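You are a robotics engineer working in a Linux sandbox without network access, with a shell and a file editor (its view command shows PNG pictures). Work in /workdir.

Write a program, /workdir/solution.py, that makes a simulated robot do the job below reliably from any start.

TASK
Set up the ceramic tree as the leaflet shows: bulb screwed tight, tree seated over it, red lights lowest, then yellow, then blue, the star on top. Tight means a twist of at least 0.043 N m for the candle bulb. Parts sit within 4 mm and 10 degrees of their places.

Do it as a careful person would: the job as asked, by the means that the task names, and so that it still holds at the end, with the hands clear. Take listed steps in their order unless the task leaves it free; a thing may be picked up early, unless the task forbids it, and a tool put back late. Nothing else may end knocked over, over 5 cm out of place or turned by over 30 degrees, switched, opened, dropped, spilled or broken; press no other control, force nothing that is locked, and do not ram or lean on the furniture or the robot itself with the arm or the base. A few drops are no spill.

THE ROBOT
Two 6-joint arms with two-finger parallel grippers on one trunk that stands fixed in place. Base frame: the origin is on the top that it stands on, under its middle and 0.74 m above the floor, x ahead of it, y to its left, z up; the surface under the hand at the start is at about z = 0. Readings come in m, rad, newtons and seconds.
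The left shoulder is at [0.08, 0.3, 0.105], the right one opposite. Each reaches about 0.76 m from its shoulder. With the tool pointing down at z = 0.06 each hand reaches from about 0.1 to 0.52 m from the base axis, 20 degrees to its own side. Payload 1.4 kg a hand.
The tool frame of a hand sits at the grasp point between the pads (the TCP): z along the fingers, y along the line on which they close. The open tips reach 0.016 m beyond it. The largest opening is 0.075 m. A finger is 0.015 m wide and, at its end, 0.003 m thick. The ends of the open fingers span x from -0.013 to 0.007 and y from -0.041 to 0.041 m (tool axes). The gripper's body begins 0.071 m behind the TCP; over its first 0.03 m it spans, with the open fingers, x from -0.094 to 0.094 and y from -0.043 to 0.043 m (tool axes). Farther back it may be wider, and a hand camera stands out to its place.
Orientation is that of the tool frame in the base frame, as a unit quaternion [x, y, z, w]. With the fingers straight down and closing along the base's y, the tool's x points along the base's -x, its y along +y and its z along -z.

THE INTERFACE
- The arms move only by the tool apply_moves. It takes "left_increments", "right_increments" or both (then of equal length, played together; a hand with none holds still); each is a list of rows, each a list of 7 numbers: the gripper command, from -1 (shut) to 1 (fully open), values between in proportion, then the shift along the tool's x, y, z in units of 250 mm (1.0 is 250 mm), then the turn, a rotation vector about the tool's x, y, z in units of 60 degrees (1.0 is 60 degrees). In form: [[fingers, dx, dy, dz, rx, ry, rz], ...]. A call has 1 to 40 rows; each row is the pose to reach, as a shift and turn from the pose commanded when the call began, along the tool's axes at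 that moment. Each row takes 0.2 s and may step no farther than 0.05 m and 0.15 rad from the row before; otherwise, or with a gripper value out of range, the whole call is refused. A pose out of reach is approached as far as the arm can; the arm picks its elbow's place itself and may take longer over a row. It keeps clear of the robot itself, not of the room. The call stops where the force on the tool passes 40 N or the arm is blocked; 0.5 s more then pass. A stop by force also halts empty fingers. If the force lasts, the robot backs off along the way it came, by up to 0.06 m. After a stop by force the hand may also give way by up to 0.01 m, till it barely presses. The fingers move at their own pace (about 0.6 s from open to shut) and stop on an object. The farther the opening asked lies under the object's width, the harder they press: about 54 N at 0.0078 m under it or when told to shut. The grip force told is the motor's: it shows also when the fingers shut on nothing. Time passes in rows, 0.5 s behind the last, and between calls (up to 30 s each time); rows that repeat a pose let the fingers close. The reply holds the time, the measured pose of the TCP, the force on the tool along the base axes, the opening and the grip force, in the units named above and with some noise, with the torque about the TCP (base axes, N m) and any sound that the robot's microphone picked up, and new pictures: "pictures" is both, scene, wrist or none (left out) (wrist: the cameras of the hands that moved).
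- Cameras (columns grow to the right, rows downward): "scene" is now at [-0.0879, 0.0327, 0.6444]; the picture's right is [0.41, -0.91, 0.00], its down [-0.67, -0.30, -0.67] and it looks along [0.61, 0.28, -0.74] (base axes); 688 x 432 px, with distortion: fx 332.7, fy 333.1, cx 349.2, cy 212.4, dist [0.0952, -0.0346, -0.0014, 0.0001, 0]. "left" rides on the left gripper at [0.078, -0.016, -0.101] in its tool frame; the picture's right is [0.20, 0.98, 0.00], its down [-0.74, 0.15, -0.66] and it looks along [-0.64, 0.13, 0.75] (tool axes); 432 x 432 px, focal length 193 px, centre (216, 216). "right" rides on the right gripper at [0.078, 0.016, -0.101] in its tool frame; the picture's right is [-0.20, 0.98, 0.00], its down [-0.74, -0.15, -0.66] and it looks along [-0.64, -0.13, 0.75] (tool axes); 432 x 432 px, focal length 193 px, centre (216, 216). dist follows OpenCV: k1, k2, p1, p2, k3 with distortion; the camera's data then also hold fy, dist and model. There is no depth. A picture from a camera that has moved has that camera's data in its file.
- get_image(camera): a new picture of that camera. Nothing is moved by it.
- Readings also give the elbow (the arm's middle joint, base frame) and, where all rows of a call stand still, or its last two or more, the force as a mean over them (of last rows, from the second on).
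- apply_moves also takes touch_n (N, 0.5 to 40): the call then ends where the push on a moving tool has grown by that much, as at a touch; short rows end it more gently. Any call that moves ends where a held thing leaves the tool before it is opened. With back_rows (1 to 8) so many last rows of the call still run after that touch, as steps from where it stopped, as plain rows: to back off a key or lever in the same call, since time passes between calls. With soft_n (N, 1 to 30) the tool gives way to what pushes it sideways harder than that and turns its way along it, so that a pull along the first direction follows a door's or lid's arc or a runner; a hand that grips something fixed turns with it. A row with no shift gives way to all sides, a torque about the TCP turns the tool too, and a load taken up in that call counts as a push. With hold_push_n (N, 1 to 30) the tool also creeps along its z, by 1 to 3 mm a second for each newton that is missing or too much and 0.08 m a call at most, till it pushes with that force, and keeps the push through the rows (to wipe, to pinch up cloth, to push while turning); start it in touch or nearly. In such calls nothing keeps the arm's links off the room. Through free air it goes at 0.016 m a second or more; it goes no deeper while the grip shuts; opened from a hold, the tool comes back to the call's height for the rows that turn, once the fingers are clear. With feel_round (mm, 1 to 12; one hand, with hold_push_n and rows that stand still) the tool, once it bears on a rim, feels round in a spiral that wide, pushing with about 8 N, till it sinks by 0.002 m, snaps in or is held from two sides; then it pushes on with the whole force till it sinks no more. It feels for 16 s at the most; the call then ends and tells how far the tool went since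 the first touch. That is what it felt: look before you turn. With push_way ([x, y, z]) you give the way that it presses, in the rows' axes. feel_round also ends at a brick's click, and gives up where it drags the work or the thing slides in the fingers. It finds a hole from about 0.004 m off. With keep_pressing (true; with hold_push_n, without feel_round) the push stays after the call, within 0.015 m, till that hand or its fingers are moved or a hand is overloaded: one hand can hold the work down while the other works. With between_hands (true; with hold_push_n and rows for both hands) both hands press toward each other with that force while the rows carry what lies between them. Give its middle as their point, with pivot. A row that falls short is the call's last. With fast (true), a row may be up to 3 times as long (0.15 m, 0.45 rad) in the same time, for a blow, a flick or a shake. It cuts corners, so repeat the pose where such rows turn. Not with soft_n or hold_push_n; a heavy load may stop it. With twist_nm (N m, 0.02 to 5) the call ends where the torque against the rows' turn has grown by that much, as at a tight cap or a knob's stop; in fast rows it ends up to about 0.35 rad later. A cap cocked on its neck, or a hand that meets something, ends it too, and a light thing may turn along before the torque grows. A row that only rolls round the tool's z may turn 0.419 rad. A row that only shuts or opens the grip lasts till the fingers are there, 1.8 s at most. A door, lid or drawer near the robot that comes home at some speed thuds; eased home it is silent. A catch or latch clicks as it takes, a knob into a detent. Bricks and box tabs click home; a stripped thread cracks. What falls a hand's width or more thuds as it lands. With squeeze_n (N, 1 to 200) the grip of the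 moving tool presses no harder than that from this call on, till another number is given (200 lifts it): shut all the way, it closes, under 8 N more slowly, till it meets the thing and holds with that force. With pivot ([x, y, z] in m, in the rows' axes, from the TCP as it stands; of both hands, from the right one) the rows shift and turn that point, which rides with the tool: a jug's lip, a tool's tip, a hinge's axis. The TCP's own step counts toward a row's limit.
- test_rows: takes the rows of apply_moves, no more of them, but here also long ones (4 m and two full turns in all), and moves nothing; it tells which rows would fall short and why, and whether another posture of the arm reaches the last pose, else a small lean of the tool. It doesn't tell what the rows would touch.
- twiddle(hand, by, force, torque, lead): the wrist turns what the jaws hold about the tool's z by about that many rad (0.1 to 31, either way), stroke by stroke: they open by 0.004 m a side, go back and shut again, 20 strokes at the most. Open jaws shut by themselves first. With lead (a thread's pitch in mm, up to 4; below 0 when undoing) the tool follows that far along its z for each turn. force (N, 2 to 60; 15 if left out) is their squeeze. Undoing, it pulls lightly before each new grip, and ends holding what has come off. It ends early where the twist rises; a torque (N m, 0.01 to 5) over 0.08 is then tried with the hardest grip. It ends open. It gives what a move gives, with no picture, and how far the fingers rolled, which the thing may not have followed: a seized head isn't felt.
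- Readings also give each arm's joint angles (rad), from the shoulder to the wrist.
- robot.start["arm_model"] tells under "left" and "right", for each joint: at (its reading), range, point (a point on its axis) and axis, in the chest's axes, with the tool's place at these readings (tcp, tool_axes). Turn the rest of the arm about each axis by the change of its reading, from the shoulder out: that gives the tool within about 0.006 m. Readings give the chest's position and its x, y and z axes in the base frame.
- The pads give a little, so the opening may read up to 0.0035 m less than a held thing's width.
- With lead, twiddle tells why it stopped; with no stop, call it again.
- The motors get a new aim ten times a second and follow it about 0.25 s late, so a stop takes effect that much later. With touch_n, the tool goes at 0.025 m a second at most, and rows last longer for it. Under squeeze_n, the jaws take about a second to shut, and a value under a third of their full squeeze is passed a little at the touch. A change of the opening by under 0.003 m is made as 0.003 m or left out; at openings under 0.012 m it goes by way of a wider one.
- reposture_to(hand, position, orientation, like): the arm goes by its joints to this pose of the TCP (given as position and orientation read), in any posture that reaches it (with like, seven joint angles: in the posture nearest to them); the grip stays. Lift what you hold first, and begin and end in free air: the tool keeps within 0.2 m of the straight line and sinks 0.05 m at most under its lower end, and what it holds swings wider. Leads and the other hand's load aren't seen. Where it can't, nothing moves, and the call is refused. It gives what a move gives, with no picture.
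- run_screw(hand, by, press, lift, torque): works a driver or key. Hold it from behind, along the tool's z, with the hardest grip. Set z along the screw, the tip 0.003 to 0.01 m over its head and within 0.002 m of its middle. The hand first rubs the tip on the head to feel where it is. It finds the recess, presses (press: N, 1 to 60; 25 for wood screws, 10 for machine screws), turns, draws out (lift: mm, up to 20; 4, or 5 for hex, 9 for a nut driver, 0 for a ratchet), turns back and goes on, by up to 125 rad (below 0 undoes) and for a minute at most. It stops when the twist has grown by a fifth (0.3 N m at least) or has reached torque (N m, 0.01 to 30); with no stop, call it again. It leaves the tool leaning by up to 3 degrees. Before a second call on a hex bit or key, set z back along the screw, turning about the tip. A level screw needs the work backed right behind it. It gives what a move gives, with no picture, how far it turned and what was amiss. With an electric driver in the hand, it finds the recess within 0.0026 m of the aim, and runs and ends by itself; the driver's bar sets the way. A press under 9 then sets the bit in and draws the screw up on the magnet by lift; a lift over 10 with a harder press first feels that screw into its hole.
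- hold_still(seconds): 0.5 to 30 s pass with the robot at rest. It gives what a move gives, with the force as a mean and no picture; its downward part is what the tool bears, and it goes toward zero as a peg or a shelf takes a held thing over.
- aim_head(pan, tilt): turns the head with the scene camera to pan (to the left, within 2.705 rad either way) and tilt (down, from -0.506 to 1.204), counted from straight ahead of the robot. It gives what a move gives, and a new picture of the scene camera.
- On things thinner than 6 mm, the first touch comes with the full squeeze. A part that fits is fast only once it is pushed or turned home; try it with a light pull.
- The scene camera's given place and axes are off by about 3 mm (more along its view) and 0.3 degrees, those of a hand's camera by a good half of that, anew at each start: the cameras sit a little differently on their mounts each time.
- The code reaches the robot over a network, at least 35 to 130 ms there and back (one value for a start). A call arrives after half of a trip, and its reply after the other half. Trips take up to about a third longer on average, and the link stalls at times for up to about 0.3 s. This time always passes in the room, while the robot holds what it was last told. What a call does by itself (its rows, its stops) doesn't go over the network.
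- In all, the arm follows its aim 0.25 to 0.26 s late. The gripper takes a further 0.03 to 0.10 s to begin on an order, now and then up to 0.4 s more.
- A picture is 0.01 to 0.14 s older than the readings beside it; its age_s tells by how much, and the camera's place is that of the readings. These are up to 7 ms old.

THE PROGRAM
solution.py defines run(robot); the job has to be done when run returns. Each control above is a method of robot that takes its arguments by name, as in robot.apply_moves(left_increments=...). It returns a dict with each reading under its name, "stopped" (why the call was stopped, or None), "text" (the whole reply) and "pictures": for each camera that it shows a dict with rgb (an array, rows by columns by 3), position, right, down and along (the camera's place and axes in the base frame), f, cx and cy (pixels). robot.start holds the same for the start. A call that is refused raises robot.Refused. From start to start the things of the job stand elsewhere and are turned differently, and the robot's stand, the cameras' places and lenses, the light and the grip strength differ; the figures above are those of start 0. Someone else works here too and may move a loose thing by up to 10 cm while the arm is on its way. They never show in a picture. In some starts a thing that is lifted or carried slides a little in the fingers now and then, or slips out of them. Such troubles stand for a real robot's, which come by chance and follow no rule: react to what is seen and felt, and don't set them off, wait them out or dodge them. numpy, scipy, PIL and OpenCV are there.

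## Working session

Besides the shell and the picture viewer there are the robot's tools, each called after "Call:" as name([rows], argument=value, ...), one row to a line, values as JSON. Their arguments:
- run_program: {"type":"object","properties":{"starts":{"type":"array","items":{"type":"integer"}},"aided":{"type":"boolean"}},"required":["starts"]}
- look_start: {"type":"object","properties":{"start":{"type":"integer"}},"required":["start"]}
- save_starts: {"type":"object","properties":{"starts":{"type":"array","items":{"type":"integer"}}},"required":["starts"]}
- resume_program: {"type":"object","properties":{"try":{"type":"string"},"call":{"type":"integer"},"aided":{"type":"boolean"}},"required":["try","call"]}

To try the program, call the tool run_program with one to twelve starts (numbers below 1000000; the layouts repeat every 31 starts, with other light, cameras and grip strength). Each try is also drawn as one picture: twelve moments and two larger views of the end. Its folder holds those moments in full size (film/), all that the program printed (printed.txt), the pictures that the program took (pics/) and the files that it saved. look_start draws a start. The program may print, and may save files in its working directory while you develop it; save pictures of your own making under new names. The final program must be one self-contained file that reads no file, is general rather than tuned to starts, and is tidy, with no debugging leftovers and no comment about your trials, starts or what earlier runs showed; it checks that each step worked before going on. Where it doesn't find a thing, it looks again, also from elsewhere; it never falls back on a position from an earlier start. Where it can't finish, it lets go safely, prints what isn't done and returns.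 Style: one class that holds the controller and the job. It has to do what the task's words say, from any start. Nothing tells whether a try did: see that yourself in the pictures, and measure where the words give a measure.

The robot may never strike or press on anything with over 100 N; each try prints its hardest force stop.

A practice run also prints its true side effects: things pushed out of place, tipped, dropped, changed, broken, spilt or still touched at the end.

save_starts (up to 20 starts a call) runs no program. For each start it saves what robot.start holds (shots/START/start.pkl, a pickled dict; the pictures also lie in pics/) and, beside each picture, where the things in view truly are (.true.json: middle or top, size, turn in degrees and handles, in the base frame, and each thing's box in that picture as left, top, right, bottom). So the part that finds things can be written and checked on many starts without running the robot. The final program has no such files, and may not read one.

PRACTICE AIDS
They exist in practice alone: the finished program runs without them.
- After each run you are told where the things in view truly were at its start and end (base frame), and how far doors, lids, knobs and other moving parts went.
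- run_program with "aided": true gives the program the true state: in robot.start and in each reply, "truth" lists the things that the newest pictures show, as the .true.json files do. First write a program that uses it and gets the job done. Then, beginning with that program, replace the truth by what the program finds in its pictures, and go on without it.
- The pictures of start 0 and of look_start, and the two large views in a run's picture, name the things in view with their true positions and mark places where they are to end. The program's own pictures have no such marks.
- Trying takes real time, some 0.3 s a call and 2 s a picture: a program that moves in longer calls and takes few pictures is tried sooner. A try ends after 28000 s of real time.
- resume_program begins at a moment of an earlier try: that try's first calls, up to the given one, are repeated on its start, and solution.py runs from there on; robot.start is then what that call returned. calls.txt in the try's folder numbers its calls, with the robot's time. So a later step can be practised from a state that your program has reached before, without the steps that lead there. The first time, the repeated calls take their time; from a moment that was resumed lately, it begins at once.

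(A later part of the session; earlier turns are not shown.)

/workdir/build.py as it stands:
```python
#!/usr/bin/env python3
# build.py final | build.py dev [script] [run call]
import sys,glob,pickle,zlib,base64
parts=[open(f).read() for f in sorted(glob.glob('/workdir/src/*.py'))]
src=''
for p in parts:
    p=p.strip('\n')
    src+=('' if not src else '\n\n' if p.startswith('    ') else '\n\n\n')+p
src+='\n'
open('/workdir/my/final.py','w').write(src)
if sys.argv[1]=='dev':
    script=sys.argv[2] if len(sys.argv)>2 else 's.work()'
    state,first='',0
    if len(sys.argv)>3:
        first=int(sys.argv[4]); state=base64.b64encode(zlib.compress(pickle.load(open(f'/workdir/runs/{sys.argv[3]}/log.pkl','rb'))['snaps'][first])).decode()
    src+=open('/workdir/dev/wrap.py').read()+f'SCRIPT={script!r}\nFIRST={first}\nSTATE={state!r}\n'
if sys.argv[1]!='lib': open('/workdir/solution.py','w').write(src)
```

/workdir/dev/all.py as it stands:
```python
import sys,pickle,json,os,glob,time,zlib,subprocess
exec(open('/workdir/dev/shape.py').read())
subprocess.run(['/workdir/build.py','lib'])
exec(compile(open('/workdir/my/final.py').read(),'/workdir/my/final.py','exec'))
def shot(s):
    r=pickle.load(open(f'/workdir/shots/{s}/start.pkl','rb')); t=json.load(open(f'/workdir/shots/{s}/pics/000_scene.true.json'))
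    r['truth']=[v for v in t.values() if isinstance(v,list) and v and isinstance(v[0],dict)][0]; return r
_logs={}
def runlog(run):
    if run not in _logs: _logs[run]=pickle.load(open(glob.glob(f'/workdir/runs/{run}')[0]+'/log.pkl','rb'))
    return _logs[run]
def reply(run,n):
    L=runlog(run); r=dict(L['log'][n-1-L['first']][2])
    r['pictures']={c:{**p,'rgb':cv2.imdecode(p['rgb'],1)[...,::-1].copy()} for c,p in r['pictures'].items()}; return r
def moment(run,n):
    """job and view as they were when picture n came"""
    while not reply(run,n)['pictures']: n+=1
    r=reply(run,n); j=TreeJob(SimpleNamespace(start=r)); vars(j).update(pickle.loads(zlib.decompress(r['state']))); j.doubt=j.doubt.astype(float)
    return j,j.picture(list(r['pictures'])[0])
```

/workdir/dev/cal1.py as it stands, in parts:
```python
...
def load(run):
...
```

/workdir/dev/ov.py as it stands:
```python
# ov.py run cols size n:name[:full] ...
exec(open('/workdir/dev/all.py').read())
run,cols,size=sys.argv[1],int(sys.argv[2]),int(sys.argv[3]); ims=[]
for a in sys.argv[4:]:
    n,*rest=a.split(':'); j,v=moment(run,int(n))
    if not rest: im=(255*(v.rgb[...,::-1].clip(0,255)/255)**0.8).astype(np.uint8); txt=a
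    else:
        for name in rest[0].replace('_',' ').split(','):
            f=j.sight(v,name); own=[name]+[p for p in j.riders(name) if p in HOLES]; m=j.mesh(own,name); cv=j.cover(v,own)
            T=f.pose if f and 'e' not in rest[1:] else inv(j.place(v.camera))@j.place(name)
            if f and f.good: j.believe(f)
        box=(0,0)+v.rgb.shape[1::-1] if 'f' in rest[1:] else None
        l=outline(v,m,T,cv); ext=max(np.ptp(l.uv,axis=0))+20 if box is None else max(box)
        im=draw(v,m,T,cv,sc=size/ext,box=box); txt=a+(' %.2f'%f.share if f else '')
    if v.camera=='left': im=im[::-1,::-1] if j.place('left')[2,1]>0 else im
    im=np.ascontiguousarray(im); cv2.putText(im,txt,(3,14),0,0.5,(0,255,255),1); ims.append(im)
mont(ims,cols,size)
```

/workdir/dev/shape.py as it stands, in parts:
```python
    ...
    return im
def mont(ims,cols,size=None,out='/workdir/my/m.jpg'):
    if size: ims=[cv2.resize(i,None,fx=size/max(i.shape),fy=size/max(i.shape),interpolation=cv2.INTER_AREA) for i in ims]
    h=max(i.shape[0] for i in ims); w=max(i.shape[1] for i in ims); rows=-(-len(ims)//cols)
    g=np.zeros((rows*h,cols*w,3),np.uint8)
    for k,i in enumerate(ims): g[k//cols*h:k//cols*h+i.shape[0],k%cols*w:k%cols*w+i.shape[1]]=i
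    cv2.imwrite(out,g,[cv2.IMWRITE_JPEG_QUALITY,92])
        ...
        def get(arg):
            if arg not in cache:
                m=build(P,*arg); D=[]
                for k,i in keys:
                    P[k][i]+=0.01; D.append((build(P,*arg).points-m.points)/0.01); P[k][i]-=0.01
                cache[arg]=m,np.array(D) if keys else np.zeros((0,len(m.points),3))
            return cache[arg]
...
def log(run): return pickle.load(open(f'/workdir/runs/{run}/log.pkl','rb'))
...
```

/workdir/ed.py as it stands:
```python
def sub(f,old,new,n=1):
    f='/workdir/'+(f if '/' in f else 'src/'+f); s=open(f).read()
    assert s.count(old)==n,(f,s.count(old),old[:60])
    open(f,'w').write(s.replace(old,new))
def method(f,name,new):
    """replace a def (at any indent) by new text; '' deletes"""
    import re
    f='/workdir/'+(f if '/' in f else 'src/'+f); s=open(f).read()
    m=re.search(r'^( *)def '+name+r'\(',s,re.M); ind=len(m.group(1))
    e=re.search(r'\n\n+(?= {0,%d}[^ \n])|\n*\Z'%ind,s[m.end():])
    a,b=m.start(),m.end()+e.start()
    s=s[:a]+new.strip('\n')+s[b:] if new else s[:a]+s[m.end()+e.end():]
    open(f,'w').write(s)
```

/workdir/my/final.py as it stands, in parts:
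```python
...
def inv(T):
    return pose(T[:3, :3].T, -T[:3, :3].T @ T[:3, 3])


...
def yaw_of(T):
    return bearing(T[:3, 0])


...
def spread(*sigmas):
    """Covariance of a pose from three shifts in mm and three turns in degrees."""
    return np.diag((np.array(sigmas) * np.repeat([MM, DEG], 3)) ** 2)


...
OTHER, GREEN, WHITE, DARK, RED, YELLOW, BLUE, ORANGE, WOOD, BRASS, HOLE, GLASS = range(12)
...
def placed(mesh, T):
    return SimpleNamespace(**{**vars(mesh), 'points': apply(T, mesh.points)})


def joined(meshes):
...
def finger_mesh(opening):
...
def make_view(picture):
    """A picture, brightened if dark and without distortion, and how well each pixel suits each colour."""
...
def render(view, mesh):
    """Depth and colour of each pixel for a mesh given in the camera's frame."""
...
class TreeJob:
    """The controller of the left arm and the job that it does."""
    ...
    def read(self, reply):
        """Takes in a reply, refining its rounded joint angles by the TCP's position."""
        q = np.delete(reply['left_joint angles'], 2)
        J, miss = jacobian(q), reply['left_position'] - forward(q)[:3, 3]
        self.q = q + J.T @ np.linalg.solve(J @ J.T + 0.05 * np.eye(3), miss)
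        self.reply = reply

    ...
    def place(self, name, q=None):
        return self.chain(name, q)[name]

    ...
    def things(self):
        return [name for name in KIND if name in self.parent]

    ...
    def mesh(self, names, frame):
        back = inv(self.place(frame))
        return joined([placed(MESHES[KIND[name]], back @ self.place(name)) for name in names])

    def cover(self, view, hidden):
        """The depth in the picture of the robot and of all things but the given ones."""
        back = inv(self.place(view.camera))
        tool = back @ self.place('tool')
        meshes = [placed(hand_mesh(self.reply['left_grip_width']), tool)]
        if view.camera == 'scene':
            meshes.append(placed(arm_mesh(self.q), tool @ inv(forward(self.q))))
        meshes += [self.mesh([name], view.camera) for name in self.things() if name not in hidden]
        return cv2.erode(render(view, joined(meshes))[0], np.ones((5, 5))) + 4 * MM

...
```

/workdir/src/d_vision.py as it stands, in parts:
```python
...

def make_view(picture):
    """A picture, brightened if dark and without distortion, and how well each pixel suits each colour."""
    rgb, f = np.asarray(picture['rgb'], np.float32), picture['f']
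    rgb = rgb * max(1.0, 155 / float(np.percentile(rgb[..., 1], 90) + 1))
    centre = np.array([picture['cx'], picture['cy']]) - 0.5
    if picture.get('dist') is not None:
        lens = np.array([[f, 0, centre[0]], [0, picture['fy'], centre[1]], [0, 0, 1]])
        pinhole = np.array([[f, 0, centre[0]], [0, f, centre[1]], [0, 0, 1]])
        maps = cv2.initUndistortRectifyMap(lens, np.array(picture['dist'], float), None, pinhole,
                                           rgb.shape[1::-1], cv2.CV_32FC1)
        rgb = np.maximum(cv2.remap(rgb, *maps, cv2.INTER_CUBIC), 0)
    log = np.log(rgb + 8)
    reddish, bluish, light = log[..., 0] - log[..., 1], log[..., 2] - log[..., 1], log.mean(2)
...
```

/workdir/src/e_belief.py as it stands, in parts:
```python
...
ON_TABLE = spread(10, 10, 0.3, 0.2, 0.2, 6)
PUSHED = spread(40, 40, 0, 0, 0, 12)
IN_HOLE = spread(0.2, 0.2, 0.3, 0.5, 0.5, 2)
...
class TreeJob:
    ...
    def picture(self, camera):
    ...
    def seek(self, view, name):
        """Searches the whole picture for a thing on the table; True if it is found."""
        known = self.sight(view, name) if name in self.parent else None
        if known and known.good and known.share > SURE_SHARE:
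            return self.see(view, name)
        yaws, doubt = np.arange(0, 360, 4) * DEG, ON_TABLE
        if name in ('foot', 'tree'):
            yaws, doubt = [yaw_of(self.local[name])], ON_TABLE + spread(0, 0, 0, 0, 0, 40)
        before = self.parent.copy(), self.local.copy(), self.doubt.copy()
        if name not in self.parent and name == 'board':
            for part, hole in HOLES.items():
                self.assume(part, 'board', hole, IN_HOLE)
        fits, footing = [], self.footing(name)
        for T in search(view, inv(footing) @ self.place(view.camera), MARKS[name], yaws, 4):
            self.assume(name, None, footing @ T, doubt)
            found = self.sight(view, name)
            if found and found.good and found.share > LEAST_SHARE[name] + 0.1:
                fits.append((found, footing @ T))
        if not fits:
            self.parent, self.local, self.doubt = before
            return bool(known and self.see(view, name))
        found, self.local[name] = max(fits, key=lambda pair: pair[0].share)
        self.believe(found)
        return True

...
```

View /workdir/runs/023_start44/film.png

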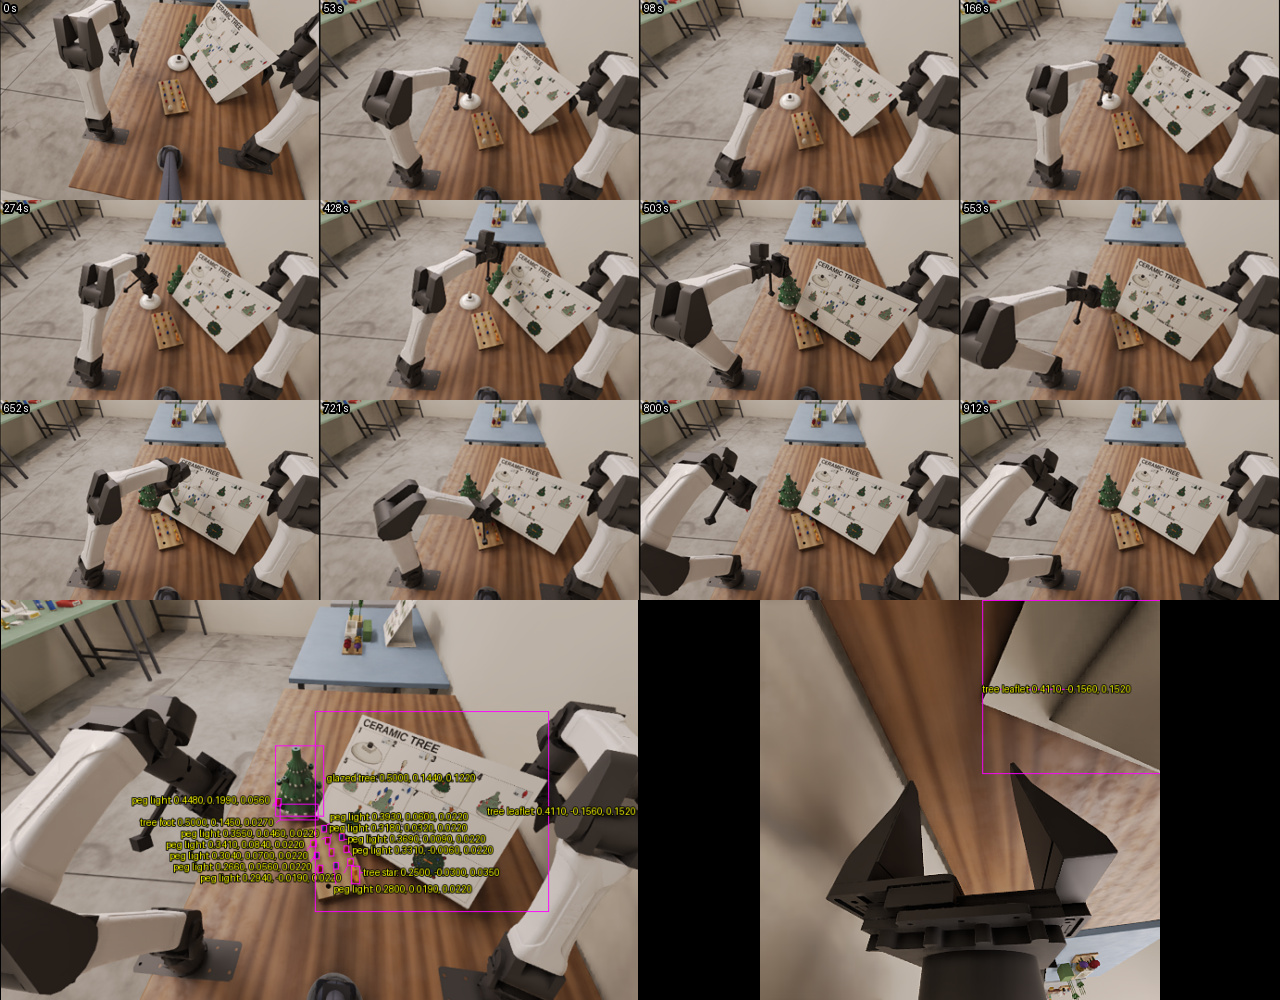

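```bash
cd /workdir; cat > /tmp/t2.py <<'EOF'
exec(open('/workdir/dev/all.py').read())
for run in sys.argv[1:]:
    L=runlog(run); last=None
    for i,(c,k,r) in enumerate(L['log']):
        for t in r.get('truth',[]):
            if 'leaflet' in t['name']:
                key=(tuple(np.round(t['centre'],3)),t['yaw'],t.get('tilt'))
                if key!=last: print(run,i+1,r['time'],[float(x) for x in key[0]],key[1:],np.round(r['left_position'],2)); last=key
    _logs.clear()
EOF
python3 /tmp/t2.py 023_start44 023_start57 023_start31 023_start33| head -40; grep -n "> " runs/023_start44/trace.txt | head -40 | cut -d: -f2 | tr '\n' ';'
```

```text
023_start44 237 485.7 [0.363, -0.144, 0.156] (-119.0, 7) [0.51 0.15 0.28]
023_start44 332 637.8 [0.408, -0.155, 0.152] (-121.0, 14) [0.42 0.06 0.11]
023_start44 333 639.4 [0.409, -0.156, 0.152] (-121.0, 14) [0.43 0.07 0.1 ]
023_start44 334 640.6 [0.41, -0.156, 0.152] (-121.0, 14) [0.43 0.08 0.1 ]
023_start44 335 641.8 [0.41, -0.156, 0.152] (-122.0, 14) [0.44 0.09 0.1 ]
023_start44 396 748.2 [0.411, -0.156, 0.152] (-122.0, 14) [0.45 0.09 0.09]
023_start57 213 450.3 [0.636, -0.232, 0.133] (-175.0, 0) [0.5  0.11 0.29]
023_start31 202 424.3 [0.47, -0.216, 0.133] (169.0, 0) [0.54 0.19 0.3 ]
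023_start33 257 514.0 [0.536, -0.203, 0.133] (-177.0, 0) [0.51 0.14 0.28]
0 > survey t=0;0 > travel t=0;3 > set_bulb t=8;3 > fetch_foot t=8;3 > close_in foot t=8;3 > travel foot t=8;13 > shut foot t=26;14 > drag foot t=28;24 > let_go t=47;28 > fetch_tree t=54;28 > close_in tree t=54;28 > travel tree t=54;56 > shut cup t=93;57 > drag tree t=94;65 > let_go t=111;69 > pick bulb t=118;69 > close_in board t=118;69 > travel board t=118;77 > shut bulb 15 t=133;82 > insert bulb foot t=143;82 > travel foot t=143;97 > screw_bulb t=167;101 > let_go t=177;107 > shut bulb 15 t=191;112 > let_go t=206;121 > shut bulb 15 t=226;126 > let_go t=241;132 > shut bulb 15 t=255;137 > let_go t=270;142 > shut bulb 15 t=284;147 > let_go t=298;152 > shut bulb 15 t=312;157 > let_go t=326;162 > shut bulb 18 t=340;167 > let_go t=354;172 > shut bulb 21 t=368;177 > let_go t=382;182 > shut bulb 24 t=396;185 > let_go t=404;191 > seat_tree t=417;
```

```bash
cd /workdir && ls runs/023_start44/film; grep "scene\|leaflet" runs/023_start44/trace.txt | head -12 | cut -c1-160; cat > /tmp/t3.py <<'EOF'
exec(open('/workdir/dev/all.py').read())
run='023_start44'; L=runlog(run)
sc=[i+1 for i,(c,k,r) in enumerate(L['log']) if 'scene' in r['pictures']]; print(sc)
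fs=sorted(glob.glob(f'/workdir/runs/{run}/film/*'))
ims=[cv2.imread(f) for f in fs[:7]]+[reply(run,n)['pictures']['scene']['rgb'][...,::-1] for n in sc[:2]]
ims=[cv2.resize(i,(688,432)) for i in ims]
ims=[ims[0],ims[7],*ims[1:6],ims[8],ims[6]]
ims=[i[0:400,170:] for i in ims]
cv2.imwrite('/workdir/my/m.jpg',np.vstack([np.hstack(ims[i:i+3]) for i in (0,3,6)]))
EOF
python3 /tmp/t3.py
```

```text
00_0s.png
01_53s.png
02_98s.png
03_166s.png
04_274s.png
05_428s.png
06_503s.png
07_553s.png
08_652s.png
09_721s.png
10_800s.png
11_912s.png
2  sight scene leaflet BAD sh 0.88 n 416 sur 7.1  [-5.8 -5.9 12.9  0.3  2.9  2.6]
2  sight scene leaflet BAD sh 0.87 n 415 sur 7.8  [ 13.5 -25.   12.8   0.3   2.8  -1.4]
2  sight scene leaflet BAD sh 0.15 n 300 sur 4.3  [-18.4 -10.7 -14.8  -0.    0.5 -19.1]
2  sight scene leaflet BAD sh 0.14 n 422 sur 1.2  [ 1.1  2.3 -3.9  0.4 -0.1  0.3]
2  sight scene board BAD sh 0.21 n 439 sur 0.5  [-1.  -0.  -2.9 -0.  -0.1  0.2]
2  sight scene board BAD sh 0.26 n 411 sur 0.5  [-0.3  2.6 -2.4  0.  -0.1  1.2]
2  sight scene board BAD sh 0.18 n 464 sur 0.2  [ 0.1  1.4 -1.   0.  -0.   0.2]
2  sight scene foot BAD sh 0.20 n 161 sur 2.4  [22.5  9.7 -5.4  0.2 -0.2 26.1]
2  sight scene foot BAD sh 0.21 n 171 sur 2.8  [ 23.5  -7.6   5.9  -0.3  -0.1 -28.2]
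2  sight scene foot BAD sh 0.21 n 161 sur 1.4  [-5.6 10.3 -2.7  0.2  0.  24.3]
219  sight scene tree BAD sh 0.34 n 184 sur 1.6  [ 0.5  1.4 -4.5  0.3  0.3  0.2]
219  sight scene tree BAD sh 0.36 n 194 sur 1.0 slack [ 0.7  2.7 -5.6  1.   0.7  1.5]
[2, 219, 222, 225, 229, 237, 240, 246, 250, 253, 257, 263, 341, 343, 355, 357, 399, 401, 421, 423, 466, 468]
```

View /workdir/my/m.jpg

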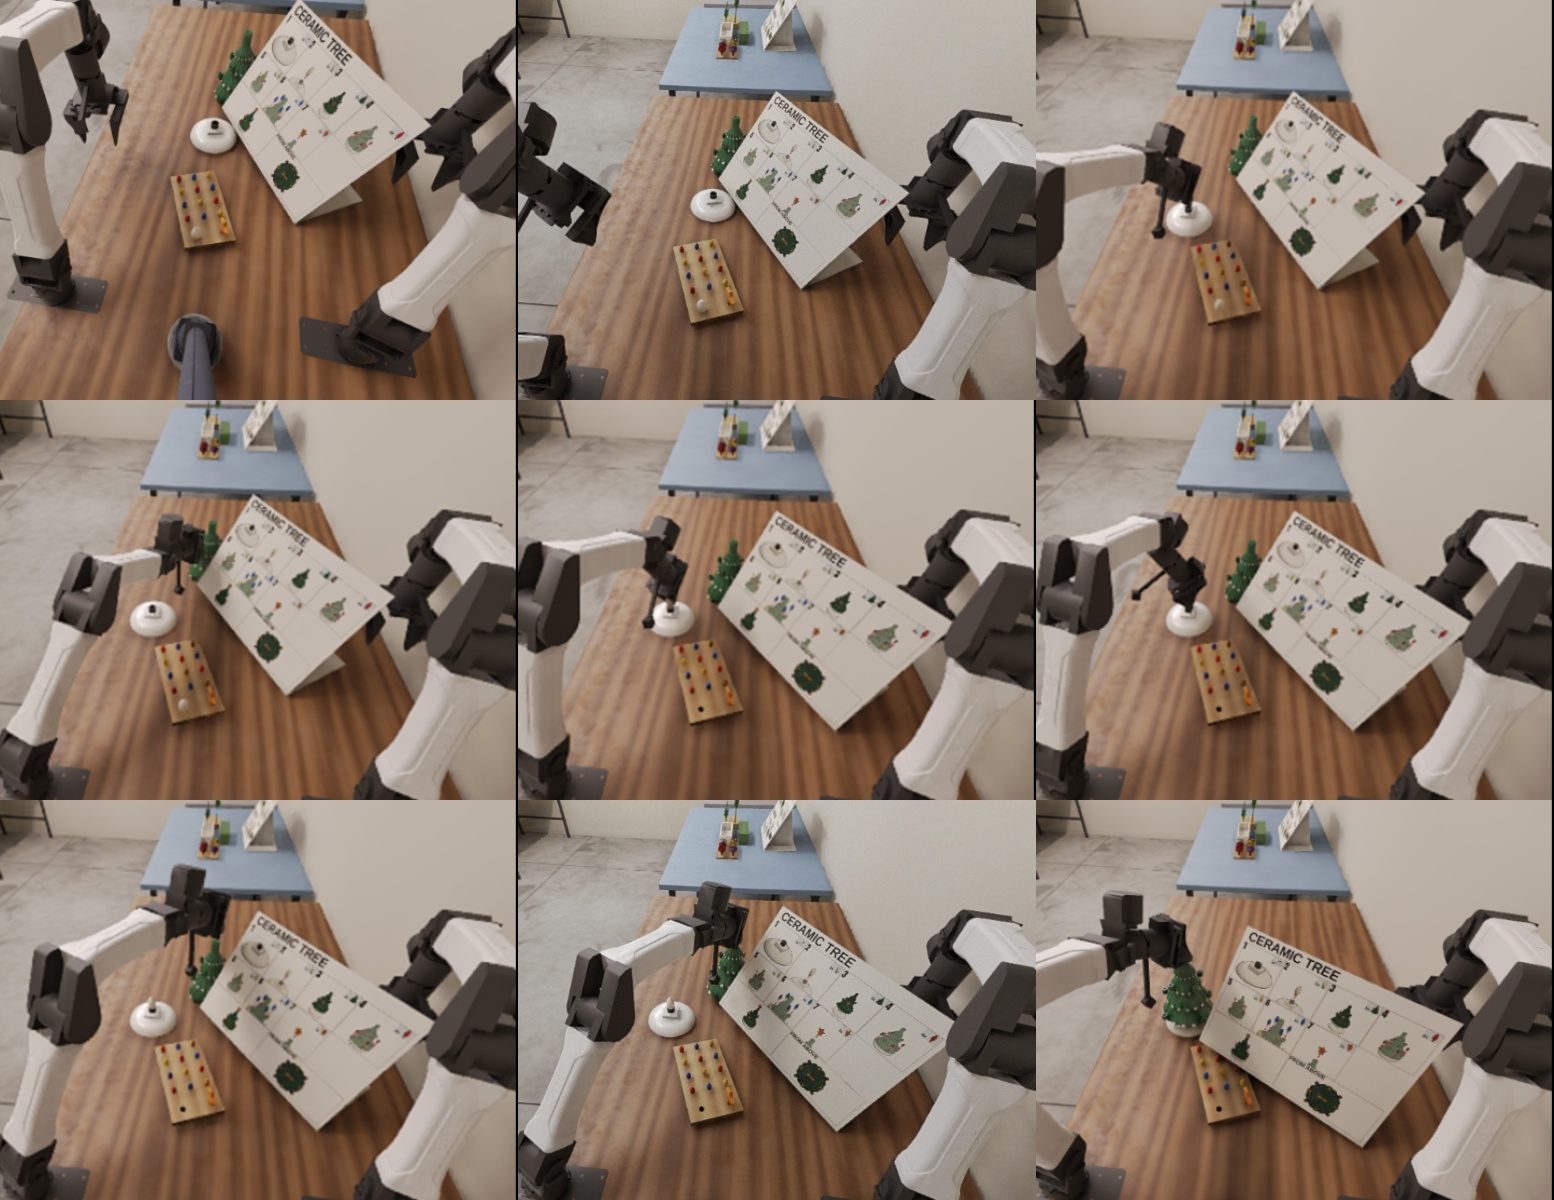

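```bash
cd /workdir && grep "BAD" runs/023_start57/trace.txt | grep left | grep -v slack | cut -c1-110; grep "BAD" runs/023_start51/trace.txt runs/023_start36/trace.txt | grep left | grep -v slack | cut -c9-140;  python3 dev/ov.py 023_start44 4 400 338 338:tree:f 352 352:tree:f; cp my/m.jpg /tmp/a.jpg; python3 dev/ov.py 023_start57 4 400 345 345:tree:f 392 392:tree:f 584 584:tree,yellow_light_2 699 699:tree,yellow_light_3; python3 -c "
import cv2,numpy as np
cv2.imwrite('my/m.jpg',np.vstack([cv2.imread('/tmp/a.jpg'),cv2.imread('my/m.jpg')]))"
```

```text
235  sight left tree BAD sh 0.33 n 622 sur 2.8  [-11.9   3.5  -0.1   1.1   4.4  -0.5]
238  sight left tree BAD sh 0.40 n 626 sur 1.0  [-0.9  0.4  0.   0.1  0.6 -0.4]
345  sight left tree BAD sh 0.40 n 623 sur 1.0  [ 0.4 -0.6  0.2  0.1 -0.1 -0.2]
361  sight left tree BAD sh 0.40 n 625 sur 0.7  [ 0.3 -0.2  0.2  0.1 -0.1 -0.1]
392  sight left tree BAD sh 0.40 n 704 sur 0.8  [ 0.4  0.2  0.4  0.1 -0.2  0. ]
409  sight left tree BAD sh 0.39 n 714 sur 1.1  [-0.2  0.6  0.7  0.  -0.2  0.1]
527  sight left yellow light 1 BAD sh 0.17 n 34 sur 0.5  [-0.2 -0.2 -0.   0.4  0.6 -0. ]
566  sight left yellow light 2 BAD sh 0.26 n 32 sur 0.7  [-0.   0.6 -0.3  0.4  0.3 -0.1]
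584  sight left yellow light 2 BAD sh 0.31 n 46 sur 0.4  [-0.2  0.2 -0.2  0.9  0.8 -0.1]
603  sight left yellow light 2 BAD sh 0.32 n 44 sur 1.0  [-0.2  0.2 -0.3  2.3  2.2  0.2]
681  sight left yellow light 3 BAD sh 0.15 n 30 sur 0.2  [ 0.  -0.2 -0.   0.3  0.3  0.1]
692  sight left yellow light 3 BAD sh 0.33 n 57 sur 0.5  [-0.  -0.2  0.1 -0.5 -0.1  0.1]
699  sight left yellow light 3 BAD sh 0.26 n 61 sur 0.2  [ 0.2 -0.1 -0.   0.2 -0.1  0.3]
713  sight left yellow light 3 BAD sh 0.29 n 59 sur 0.2  [-0.2  0.2 -0.   0.7  0.4  0.4]
722  sight left yellow light 3 BAD sh 0.29 n 58 sur 0.6  [ 0.4 -0.9 -0.1 -0.6 -0.2  0. ]
736  sight left yellow light 3 BAD sh 0.28 n 56 sur 0.2  [-0.3  0.4 -0.1  0.6  0.3  0.5]
745  sight left yellow light 3 BAD sh 0.29 n 53 sur 0.6  [ 0.1 -0.4 -0.1 -0.5 -0.   0. ]
759  sight left yellow light 3 BAD sh 0.28 n 58 sur 0.2  [ 0.1 -0.2 -0.   0.3  0.1  0.5]
762  sight left yellow light 3 BAD sh 0.31 n 53 sur 0.6  [-0.1 -0.2 -0.1  0.2  0.4  0.1]
_start36/trace.txt:599  sight left tree BAD sh 0.37 n 657 sur 1.4  [-0.8 -4.2  0.9  0.   0.3  0.9]
```

View /workdir/my/m.jpg

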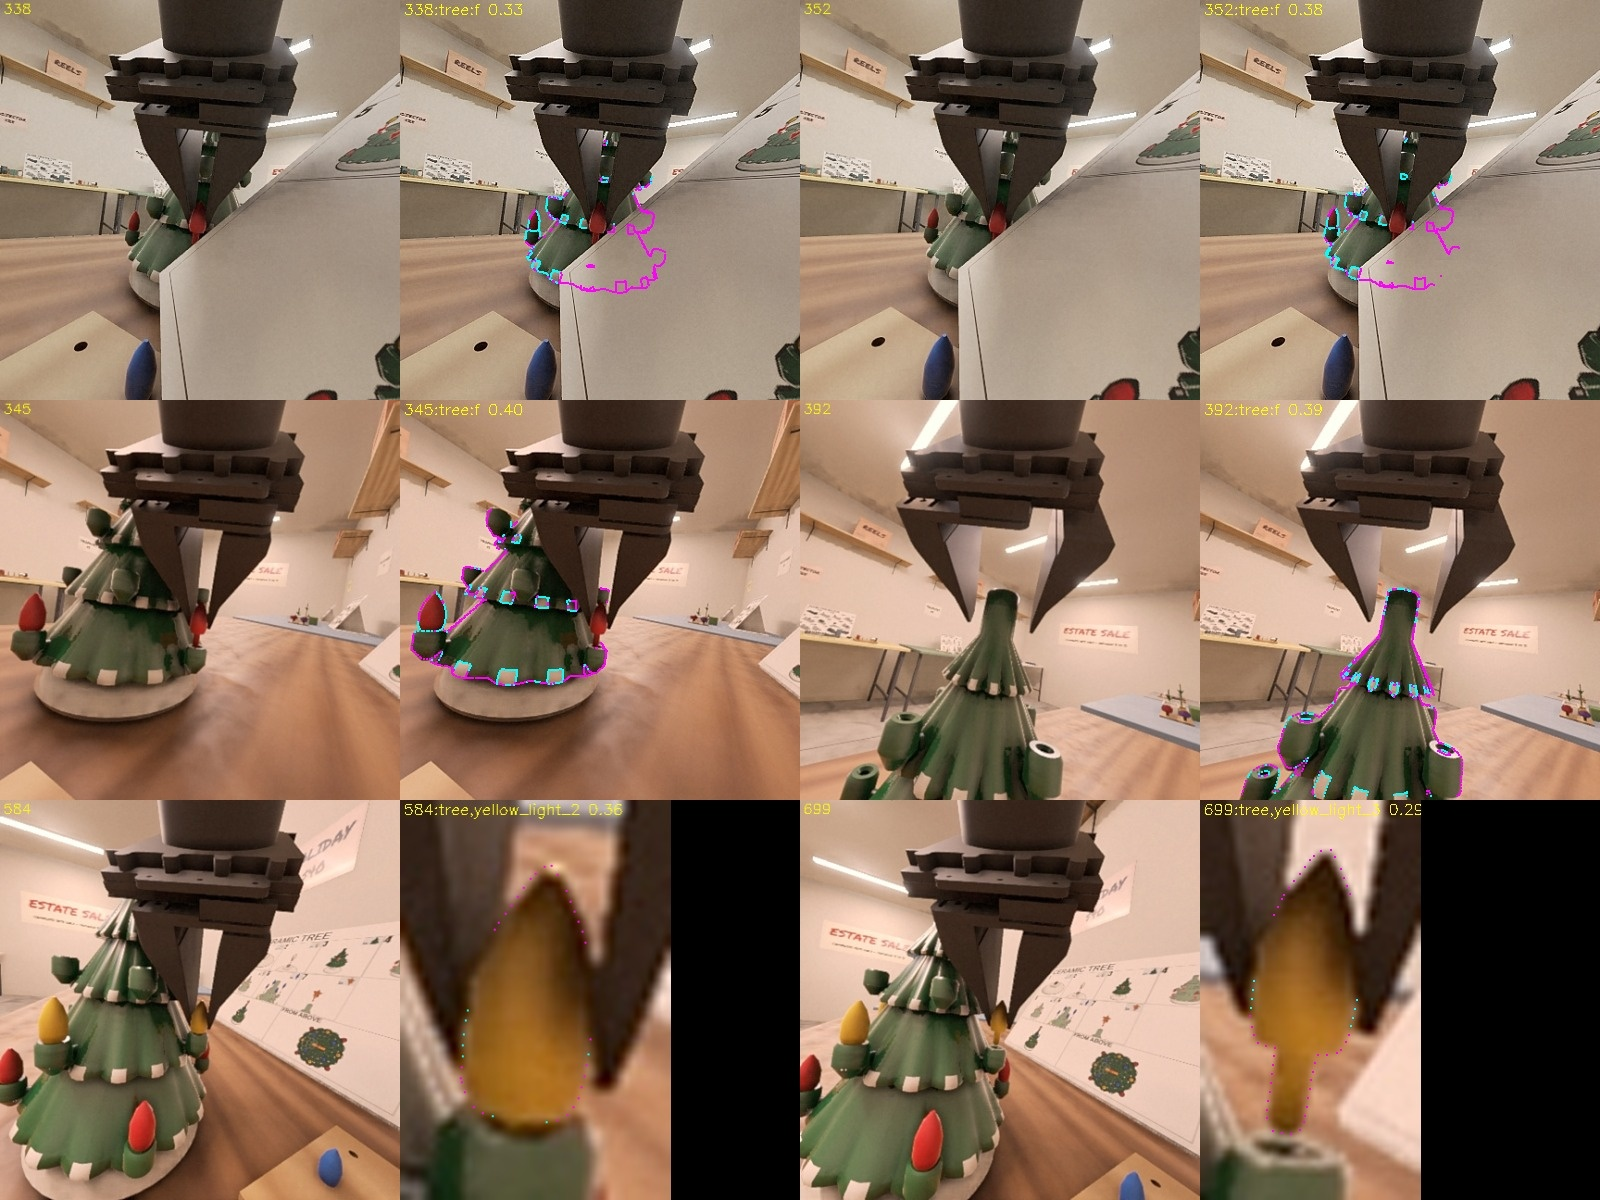

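```bash
cd /workdir; ls runs | tr '\n' ' ' | cut -c1-1500; cat > /tmp/t4.py <<'EOF'
exec(open('/workdir/dev/all.py').read())
def chroma(px):
    l=np.log(px+8); return np.median(l[:,0]-l[:,1]),np.median(l[:,2]-l[:,1])
def bright(rgb):
    px=rgb.reshape(-1,3); px=px[px.max(1)<250]; return chroma(px[px[:,2]>=np.percentile(px[:,2],85)])
out={}
for run in sorted(os.path.basename(p) for p in glob.glob('/workdir/runs/02[1-3]_*')):
    try: L=runlog(run)
    except Exception: continue
    ns=[i+1 for i,(c,k,r) in enumerate(L['log']) if 'left' in r['pictures']]; rows=[]
    for n in ns[:1]+ns[5::7]:
        r=reply(run,n); j=TreeJob(SimpleNamespace(start=r)); st=pickle.loads(zlib.decompress(r['state'])); j.parent.update(st['parent']); j.local.update(st['local']); j.q=st['q']
        raw=r['pictures']['left']['rgb'].astype(np.float32); v=make_view(r['pictures']['left']); v.camera='left'
        m=joined([placed(finger_mesh(r['left_grip_width']),inv(j.place('left'))@j.place('tool'))]+[j.mesh([x],'left') for x in j.things() if x!='leaflet'])
        d,c=render(v,m); c[d>j.cover(v,j.things())]=0; row=[*bright(raw)]
        for col in (DARK,GREEN,YELLOW,WOOD):
            mk=cv2.erode((c==col).astype(np.uint8),np.ones((3,3)))>0
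            row+=chroma(v.rgb[mk]) if mk.sum()>30 else (np.nan,np.nan)
        rows.append(row+[np.percentile(raw[...,1],90)])
    rows=np.array(rows); out[run]=rows; _logs.clear()
    print(run[:3]+run[9:].rjust(3),'first',rows[0,:2].round(2),'sd',rows[:,:2].std(0).round(2),np.nanmedian(rows,0).round(2).tolist())
pickle.dump(out,open('/tmp/cast.pkl','wb'))
EOF
python3 /tmp/t4.py 2>&1 | grep -v Warn | cut -c1-150
```

```text
003_start8 004_start8 005_start8 006_start11 006_start8 007_start8 008_start8 009_start8 010_start8 011_start8 012_start8 013_start8 014_start8 015_start8 016_start8 017_start8 018_start1 018_start2 018_start3 018_start8 019_start1 019_start10 019_start12 019_start4 019_start5 019_start6 019_start7 019_start9 020_start11 020_start13 020_start14 020_start15 020_start16 020_start17 020_start18 020_start20 022_start0 022_start11 022_start18 022_start21 022_start22 022_start23 022_start24 022_start25 022_start27 022_start28 022_start29 022_start30 023_start31 023_start32 023_start33 023_start34 023_start35 023_start36 023_start37 023_start44 023_start47 023_start50 023_start51 023_start57 
  print(run[:3]+run[9:].rjust(3),'first',rows[0,:2].round(2),'sd',rows[:,:2].std(0).round(2),np.nanmedian(rows,0).round(2).tolist())
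022  0 first [ 0.06 -0.07] sd [0.   0.01] [0.06, -0.07, 0.26, -0.23, -0.14, -0.34, 0.32, -1.1, 0.24, -0.4, 188.5]
022 11 first [ 0.07 -0.07] sd [0.   0.01] [0.07, -0.06, 0.26, -0.24, -0.14, -0.35, 0.35, -1.14, 0.28, -0.4, 179.5]
022 18 first [ 0.03 -0.06] sd [0.   0.01] [0.03, -0.05, 0.21, -0.23, -0.18, -0.33, 0.29, -1.13, 0.21, -0.38, 180.0]
022 21 first [ 0.04 -0.04] sd [0. 0.] [0.04, -0.04, 0.23, -0.18, -0.16, -0.32, 0.28, -1.08, 0.25, -0.37, 183.5]
022 22 first [ 0.06 -0.05] sd [0.   0.01] [0.06, -0.05, 0.27, -0.24, -0.12, -0.34, 0.31, -1.13, 0.25, -0.39, 197.0]
022 23 first [ 0.07 -0.08] sd [0.   0.01] [0.07, -0.07, 0.24, -0.23, -0.15, -0.36, 0.34, -1.13, 0.26, -0.4, 171.0]
022 24 first [ 0.05 -0.06] sd [0.   0.01] [0.04, -0.06, 0.23, -0.23, -0.16, -0.35, 0.31, -1.14, 0.26, -0.39, 189.0]
022 25 first [ 0.04 -0.06] sd [0.   0.01] [0.04, -0.06, 0.23, -0.2, -0.14, -0.35, 0.3, -1.1, 0.24, -0.39, 199.0]
022 27 first [ 0.07 -0.07] sd [0.   0.01] [0.07, -0.07, 0.24, -0.22, -0.15, -0.35, 0.33, -1.13, 0.27, -0.39, 188.0]
022 28 first [ 0.08 -0.08] sd [0.   0.01] [0.08, -0.08, 0.28, -0.26, -0.12, -0.37, 0.36, -1.17, 0.32, -0.43, 162.0]
022 29 first [ 0.06 -0.07] sd [0.   0.01] [0.05, -0.06, 0.22, -0.23, -0.15, -0.35, 0.32, -1.17, 0.28, -0.4, 176.0]
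022 30 first [ 0.04 -0.06] sd [0.   0.01] [0.04, -0.05, 0.2, -0.23, -0.15, -0.34, 0.31, -1.12, 0.26, -0.4, 170.0]
023 31 first [ 0.06 -0.03] sd [0.   0.01] [0.05, -0.03, 0.23, -0.18, -0.16, -0.31, 0.3, -1.11, 0.27, -0.36, 196.0]
023 32 first [ 0.04 -0.07] sd [0.   0.01] [0.04, -0.06, 0.22, -0.23, -0.17, -0.35, 0.32, -1.13, 0.26, -0.4, 209.0]
023 33 first [ 0.07 -0.07] sd [0.   0.01] [0.07, -0.06, 0.25, -0.25, -0.11, -0.36, 0.34, -1.14, 0.28, -0.42, 160.0]
023 34 first [ 0.08 -0.08] sd [0.   0.01] [0.08, -0.08, 0.26, -0.22, -0.12, -0.35, 0.34, -1.11, 0.31, -0.41, 186.0]
023 35 first [ 0.05 -0.07] sd [0.   0.01] [0.05, -0.07, 0.23, -0.23, -0.16, -0.36, 0.31, -1.15, 0.25, -0.41, 185.0]
023 36 first [ 0.08 -0.1 ] sd [0.   0.01] [0.07, -0.09, 0.27, -0.3, -0.11, -0.39, 0.32, -1.15, 0.28, -0.44, 178.0]
023 37 first [ 0.08 -0.08] sd [0.   0.01] [0.07, -0.07, 0.26, -0.24, -0.14, -0.35, 0.34, -1.14, 0.28, -0.39, 166.0]
023 44 first [ 0.07 -0.07] sd [0.   0.01] [0.06, -0.07, 0.24, -0.23, -0.18, -0.36, 0.34, -1.14, 0.31, -0.42, 174.5]
023 47 first [ 0.08 -0.08] sd [0.   0.01] [0.08, -0.08, 0.26, -0.24, -0.13, -0.37, 0.36, -1.17, 0.3, -0.42, 181.5]
023 50 first [ 0.05 -0.05] sd [0. 0.] [0.05, -0.05, 0.15, -0.12, nan, nan, 0.29, -0.74, 0.29, -0.39, 158.5]
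023 51 first [ 0.04 -0.07] sd [0.   0.01] [0.04, -0.06, 0.23, -0.24, -0.16, -0.33, 0.33, -1.12, 0.2, -0.36, 176.0]
023 57 first [ 0.19 -0.12] sd [0.   0.01] [0.19, -0.12, 0.4, -0.29, -0.02, -0.41, 0.46, -1.2, 0.4, -0.46, 188.5]
```

```bash
cd /workdir && cat > /tmp/e3.py <<'EOF'
from ed import *
sub('d_vision.py','''def make_view(picture):
    """A picture, brightened if dark and without distortion, and how well each pixel suits each colour."""
    rgb, f = np.asarray(picture['rgb'], np.float32), picture['f']
    rgb = rgb * max(1.0, 155 / float(np.percentile(rgb[..., 1], 90) + 1))
''','''def balanced(rgb):
    """A picture, brightened if it is dark, with its palest parts made a warm white."""
    pixels = rgb[rgb.max(2) < 250] + 1.0
    pale = pixels[pixels.min(1) >= np.percentile(pixels.min(1), 85)]
    gains = ((1.065, 1, 0.935) / np.median(pale / pale[:, 1:2], 0)).clip(0.7, 1.4)
    return (rgb * gains * max(1, 155 / (np.percentile(rgb[..., 1], 90) + 1))).astype(np.float32)


def make_view(picture):
    """A picture without cast or distortion, and how well each pixel suits each colour."""
    rgb, f = balanced(np.asarray(picture['rgb'])), picture['f']
''')
sub('e_belief.py','''        if name in ('foot', 'tree'):
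            yaws, doubt = [yaw_of(self.local[name])], ON_TABLE + spread(0, 0, 0, 0, 0, 40)
''','''        if name in ('foot', 'tree'):
            yaws, doubt = [yaw_of(self.local[name])], ON_TABLE + spread(0, 0, 0, 0, 0, 40)
        elif name == 'leaflet':
            doubt = ON_TABLE + PROPPED_UP
''')
sub('e_belief.py','''PUSHED = spread''','''PROPPED_UP = spread(0, 0, 8, 2, 2, 0)
PUSHED = spread''')
EOF
PYTHONPATH=/workdir python3 /tmp/e3.py; df -h /workdir | tail -1; du -sh runs shots
```

```text
/dev/vda        252G  5.6G   76G   7% /
4.1G	runs
100M	shots
```

Call:
save_starts(starts=[100,101,102,103,104,105,106,107,108,109,110,111,112,113,114,115,116,117,118,119])

```text
shots/100: start.pkl, pics/000_scene.true.json, pics/000_right.true.json, pics/000_left.true.json
shots/101: start.pkl, pics/000_scene.true.json, pics/000_right.true.json, pics/000_left.true.json
shots/102: start.pkl, pics/000_scene.true.json, pics/000_right.true.json, pics/000_left.true.json
shots/103: start.pkl, pics/000_scene.true.json, pics/000_right.true.json, pics/000_left.true.json
start 104: the simulator could not run this start; take another
shots/105: start.pkl, pics/000_scene.true.json, pics/000_right.true.json, pics/000_left.true.json
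shots/106: start.pkl, pics/000_scene.true.json, pics/000_right.true.json, pics/000_left.true.json
shots/107: start.pkl, pics/000_scene.true.json, pics/000_right.true.json, pics/000_left.true.json
shots/108: start.pkl, pics/000_scene.true.json, pics/000_right.true.json, pics/000_left.true.json
shots/109: start.pkl, pics/000_scene.true.json, pics/000_right.true.json, pics/000_left.true.json
shots/110: start.pkl, pics/000_scene.true.json, pics/000_right.true.json, pics/000_left.true.json
shots/111: start.pkl, pics/000_scene.true.json, pics/000_right.true.json, pics/000_left.true.json
shots/112: start.pkl, pics/000_scene.true.json, pics/000_right.true.json, pics/000_left.true.json
shots/113: start.pkl, pics/000_scene.true.json, pics/000_right.true.json, pics/000_left.true.json
shots/114: start.pkl, pics/000_scene.true.json, pics/000_right.true.json, pics/000_left.true.json
shots/115: start.pkl, pics/000_scene.true.json, pics/000_right.true.json, pics/000_left.true.json
shots/116: start.pkl, pics/000_scene.true.json, pics/000_right.true.json, pics/000_left.true.json
shots/117: start.pkl, pics/000_scene.true.json, pics/000_right.true.json, pics/000_left.true.json
shots/118: start.pkl, pics/000_scene.true.json, pics/000_right.true.json, pics/000_left.true.json
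start 119: the simulator could not run this start; take another
```

```bash
cd /workdir; grep -c "balanced\|PROPPED_UP" src/d_vision.py src/e_belief.py; cat > dev/cam.py <<'EOF'
exec(open('/workdir/dev/all.py').read())
def stats(rgb):
    rgb=rgb.astype(np.float32); px=rgb[rgb.max(2)<250]+1; pale=px[px.min(1)>=np.percentile(px.min(1),85)]; c=np.log(np.median(pale/pale[:,1:2],0))
    g=rgb[...,1]; hp=g-cv2.blur(g,(3,3)); noise=np.percentile(np.abs(hp),30)/0.385
    grad=lambda s: np.percentile(np.hypot(*np.gradient(cv2.GaussianBlur(g,None,s))),99.5)
    return [c[0],c[2],np.percentile(g,90),noise,grad(0.5)/grad(2),(rgb.max(2)>=250).mean()]
rows={}
for s in sorted(int(x) for x in os.listdir('/workdir/shots')):
    if not os.path.exists(f'/workdir/shots/{s}/start.pkl'): continue
    r=pickle.load(open(f'/workdir/shots/{s}/start.pkl','rb')); rows[s]=stats(r['pictures']['left']['rgb'])+stats(r['pictures']['scene']['rgb'])+[r['pictures']['left']['f']]
ks=np.array(list(rows)); A=np.array(list(rows.values()),float); print(len(ks))
for i,n in enumerate([c+' '+x for c in('left','scene') for x in 'r b p90 noise sharp sat'.split()]+['f']):
    o=np.argsort(A[:,i]); print(n,'med %.2f'%np.median(A[:,i]),*['%d:%.2f'%(ks[k],A[k,i]) for k in [*o[:3],*o[-3:]]])
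EOF
python3 dev/cam.py
```

```text
src/d_vision.py:2
src/e_belief.py:2
53
left r med 0.06 103:0.00 112:0.02 18:0.04 6:0.10 117:0.10 57:0.20
left b med -0.06 57:-0.13 6:-0.10 108:-0.09 112:-0.04 12:-0.02 103:0.01
left p90 med 160.00 109:123.00 50:138.00 111:142.00 10:184.00 19:195.00 6:204.00
left noise med 1.15 25:0.87 19:0.87 23:0.87 75:2.31 0:2.31 4:2.60
left sharp med 2.37 111:1.79 102:1.83 81:1.84 100:2.90 107:2.97 27:2.99
left sat med 0.00 5:0.00 12:0.00 11:0.00 57:0.00 19:0.01 6:0.03
scene r med 0.06 0:-0.05 3:-0.01 23:0.02 111:0.09 75:0.09 107:0.10
scene b med -0.05 107:-0.11 10:-0.09 28:-0.09 3:-0.02 23:0.00 0:0.02
scene p90 med 172.00 19:83.00 16:151.00 117:151.00 9:195.00 50:201.00 10:212.00
scene noise med 1.44 6:0.87 10:0.87 100:0.87 16:2.31 109:2.31 107:2.31
scene sharp med 2.41 113:2.08 16:2.17 27:2.17 116:2.62 81:2.71 75:2.80
scene sat med 0.00 0:0.00 1:0.00 2:0.00 30:0.00 10:0.00 50:0.00
f med 193.00 0:193.00 1:193.00 2:193.00 116:193.00 117:193.00 118:193.00
```

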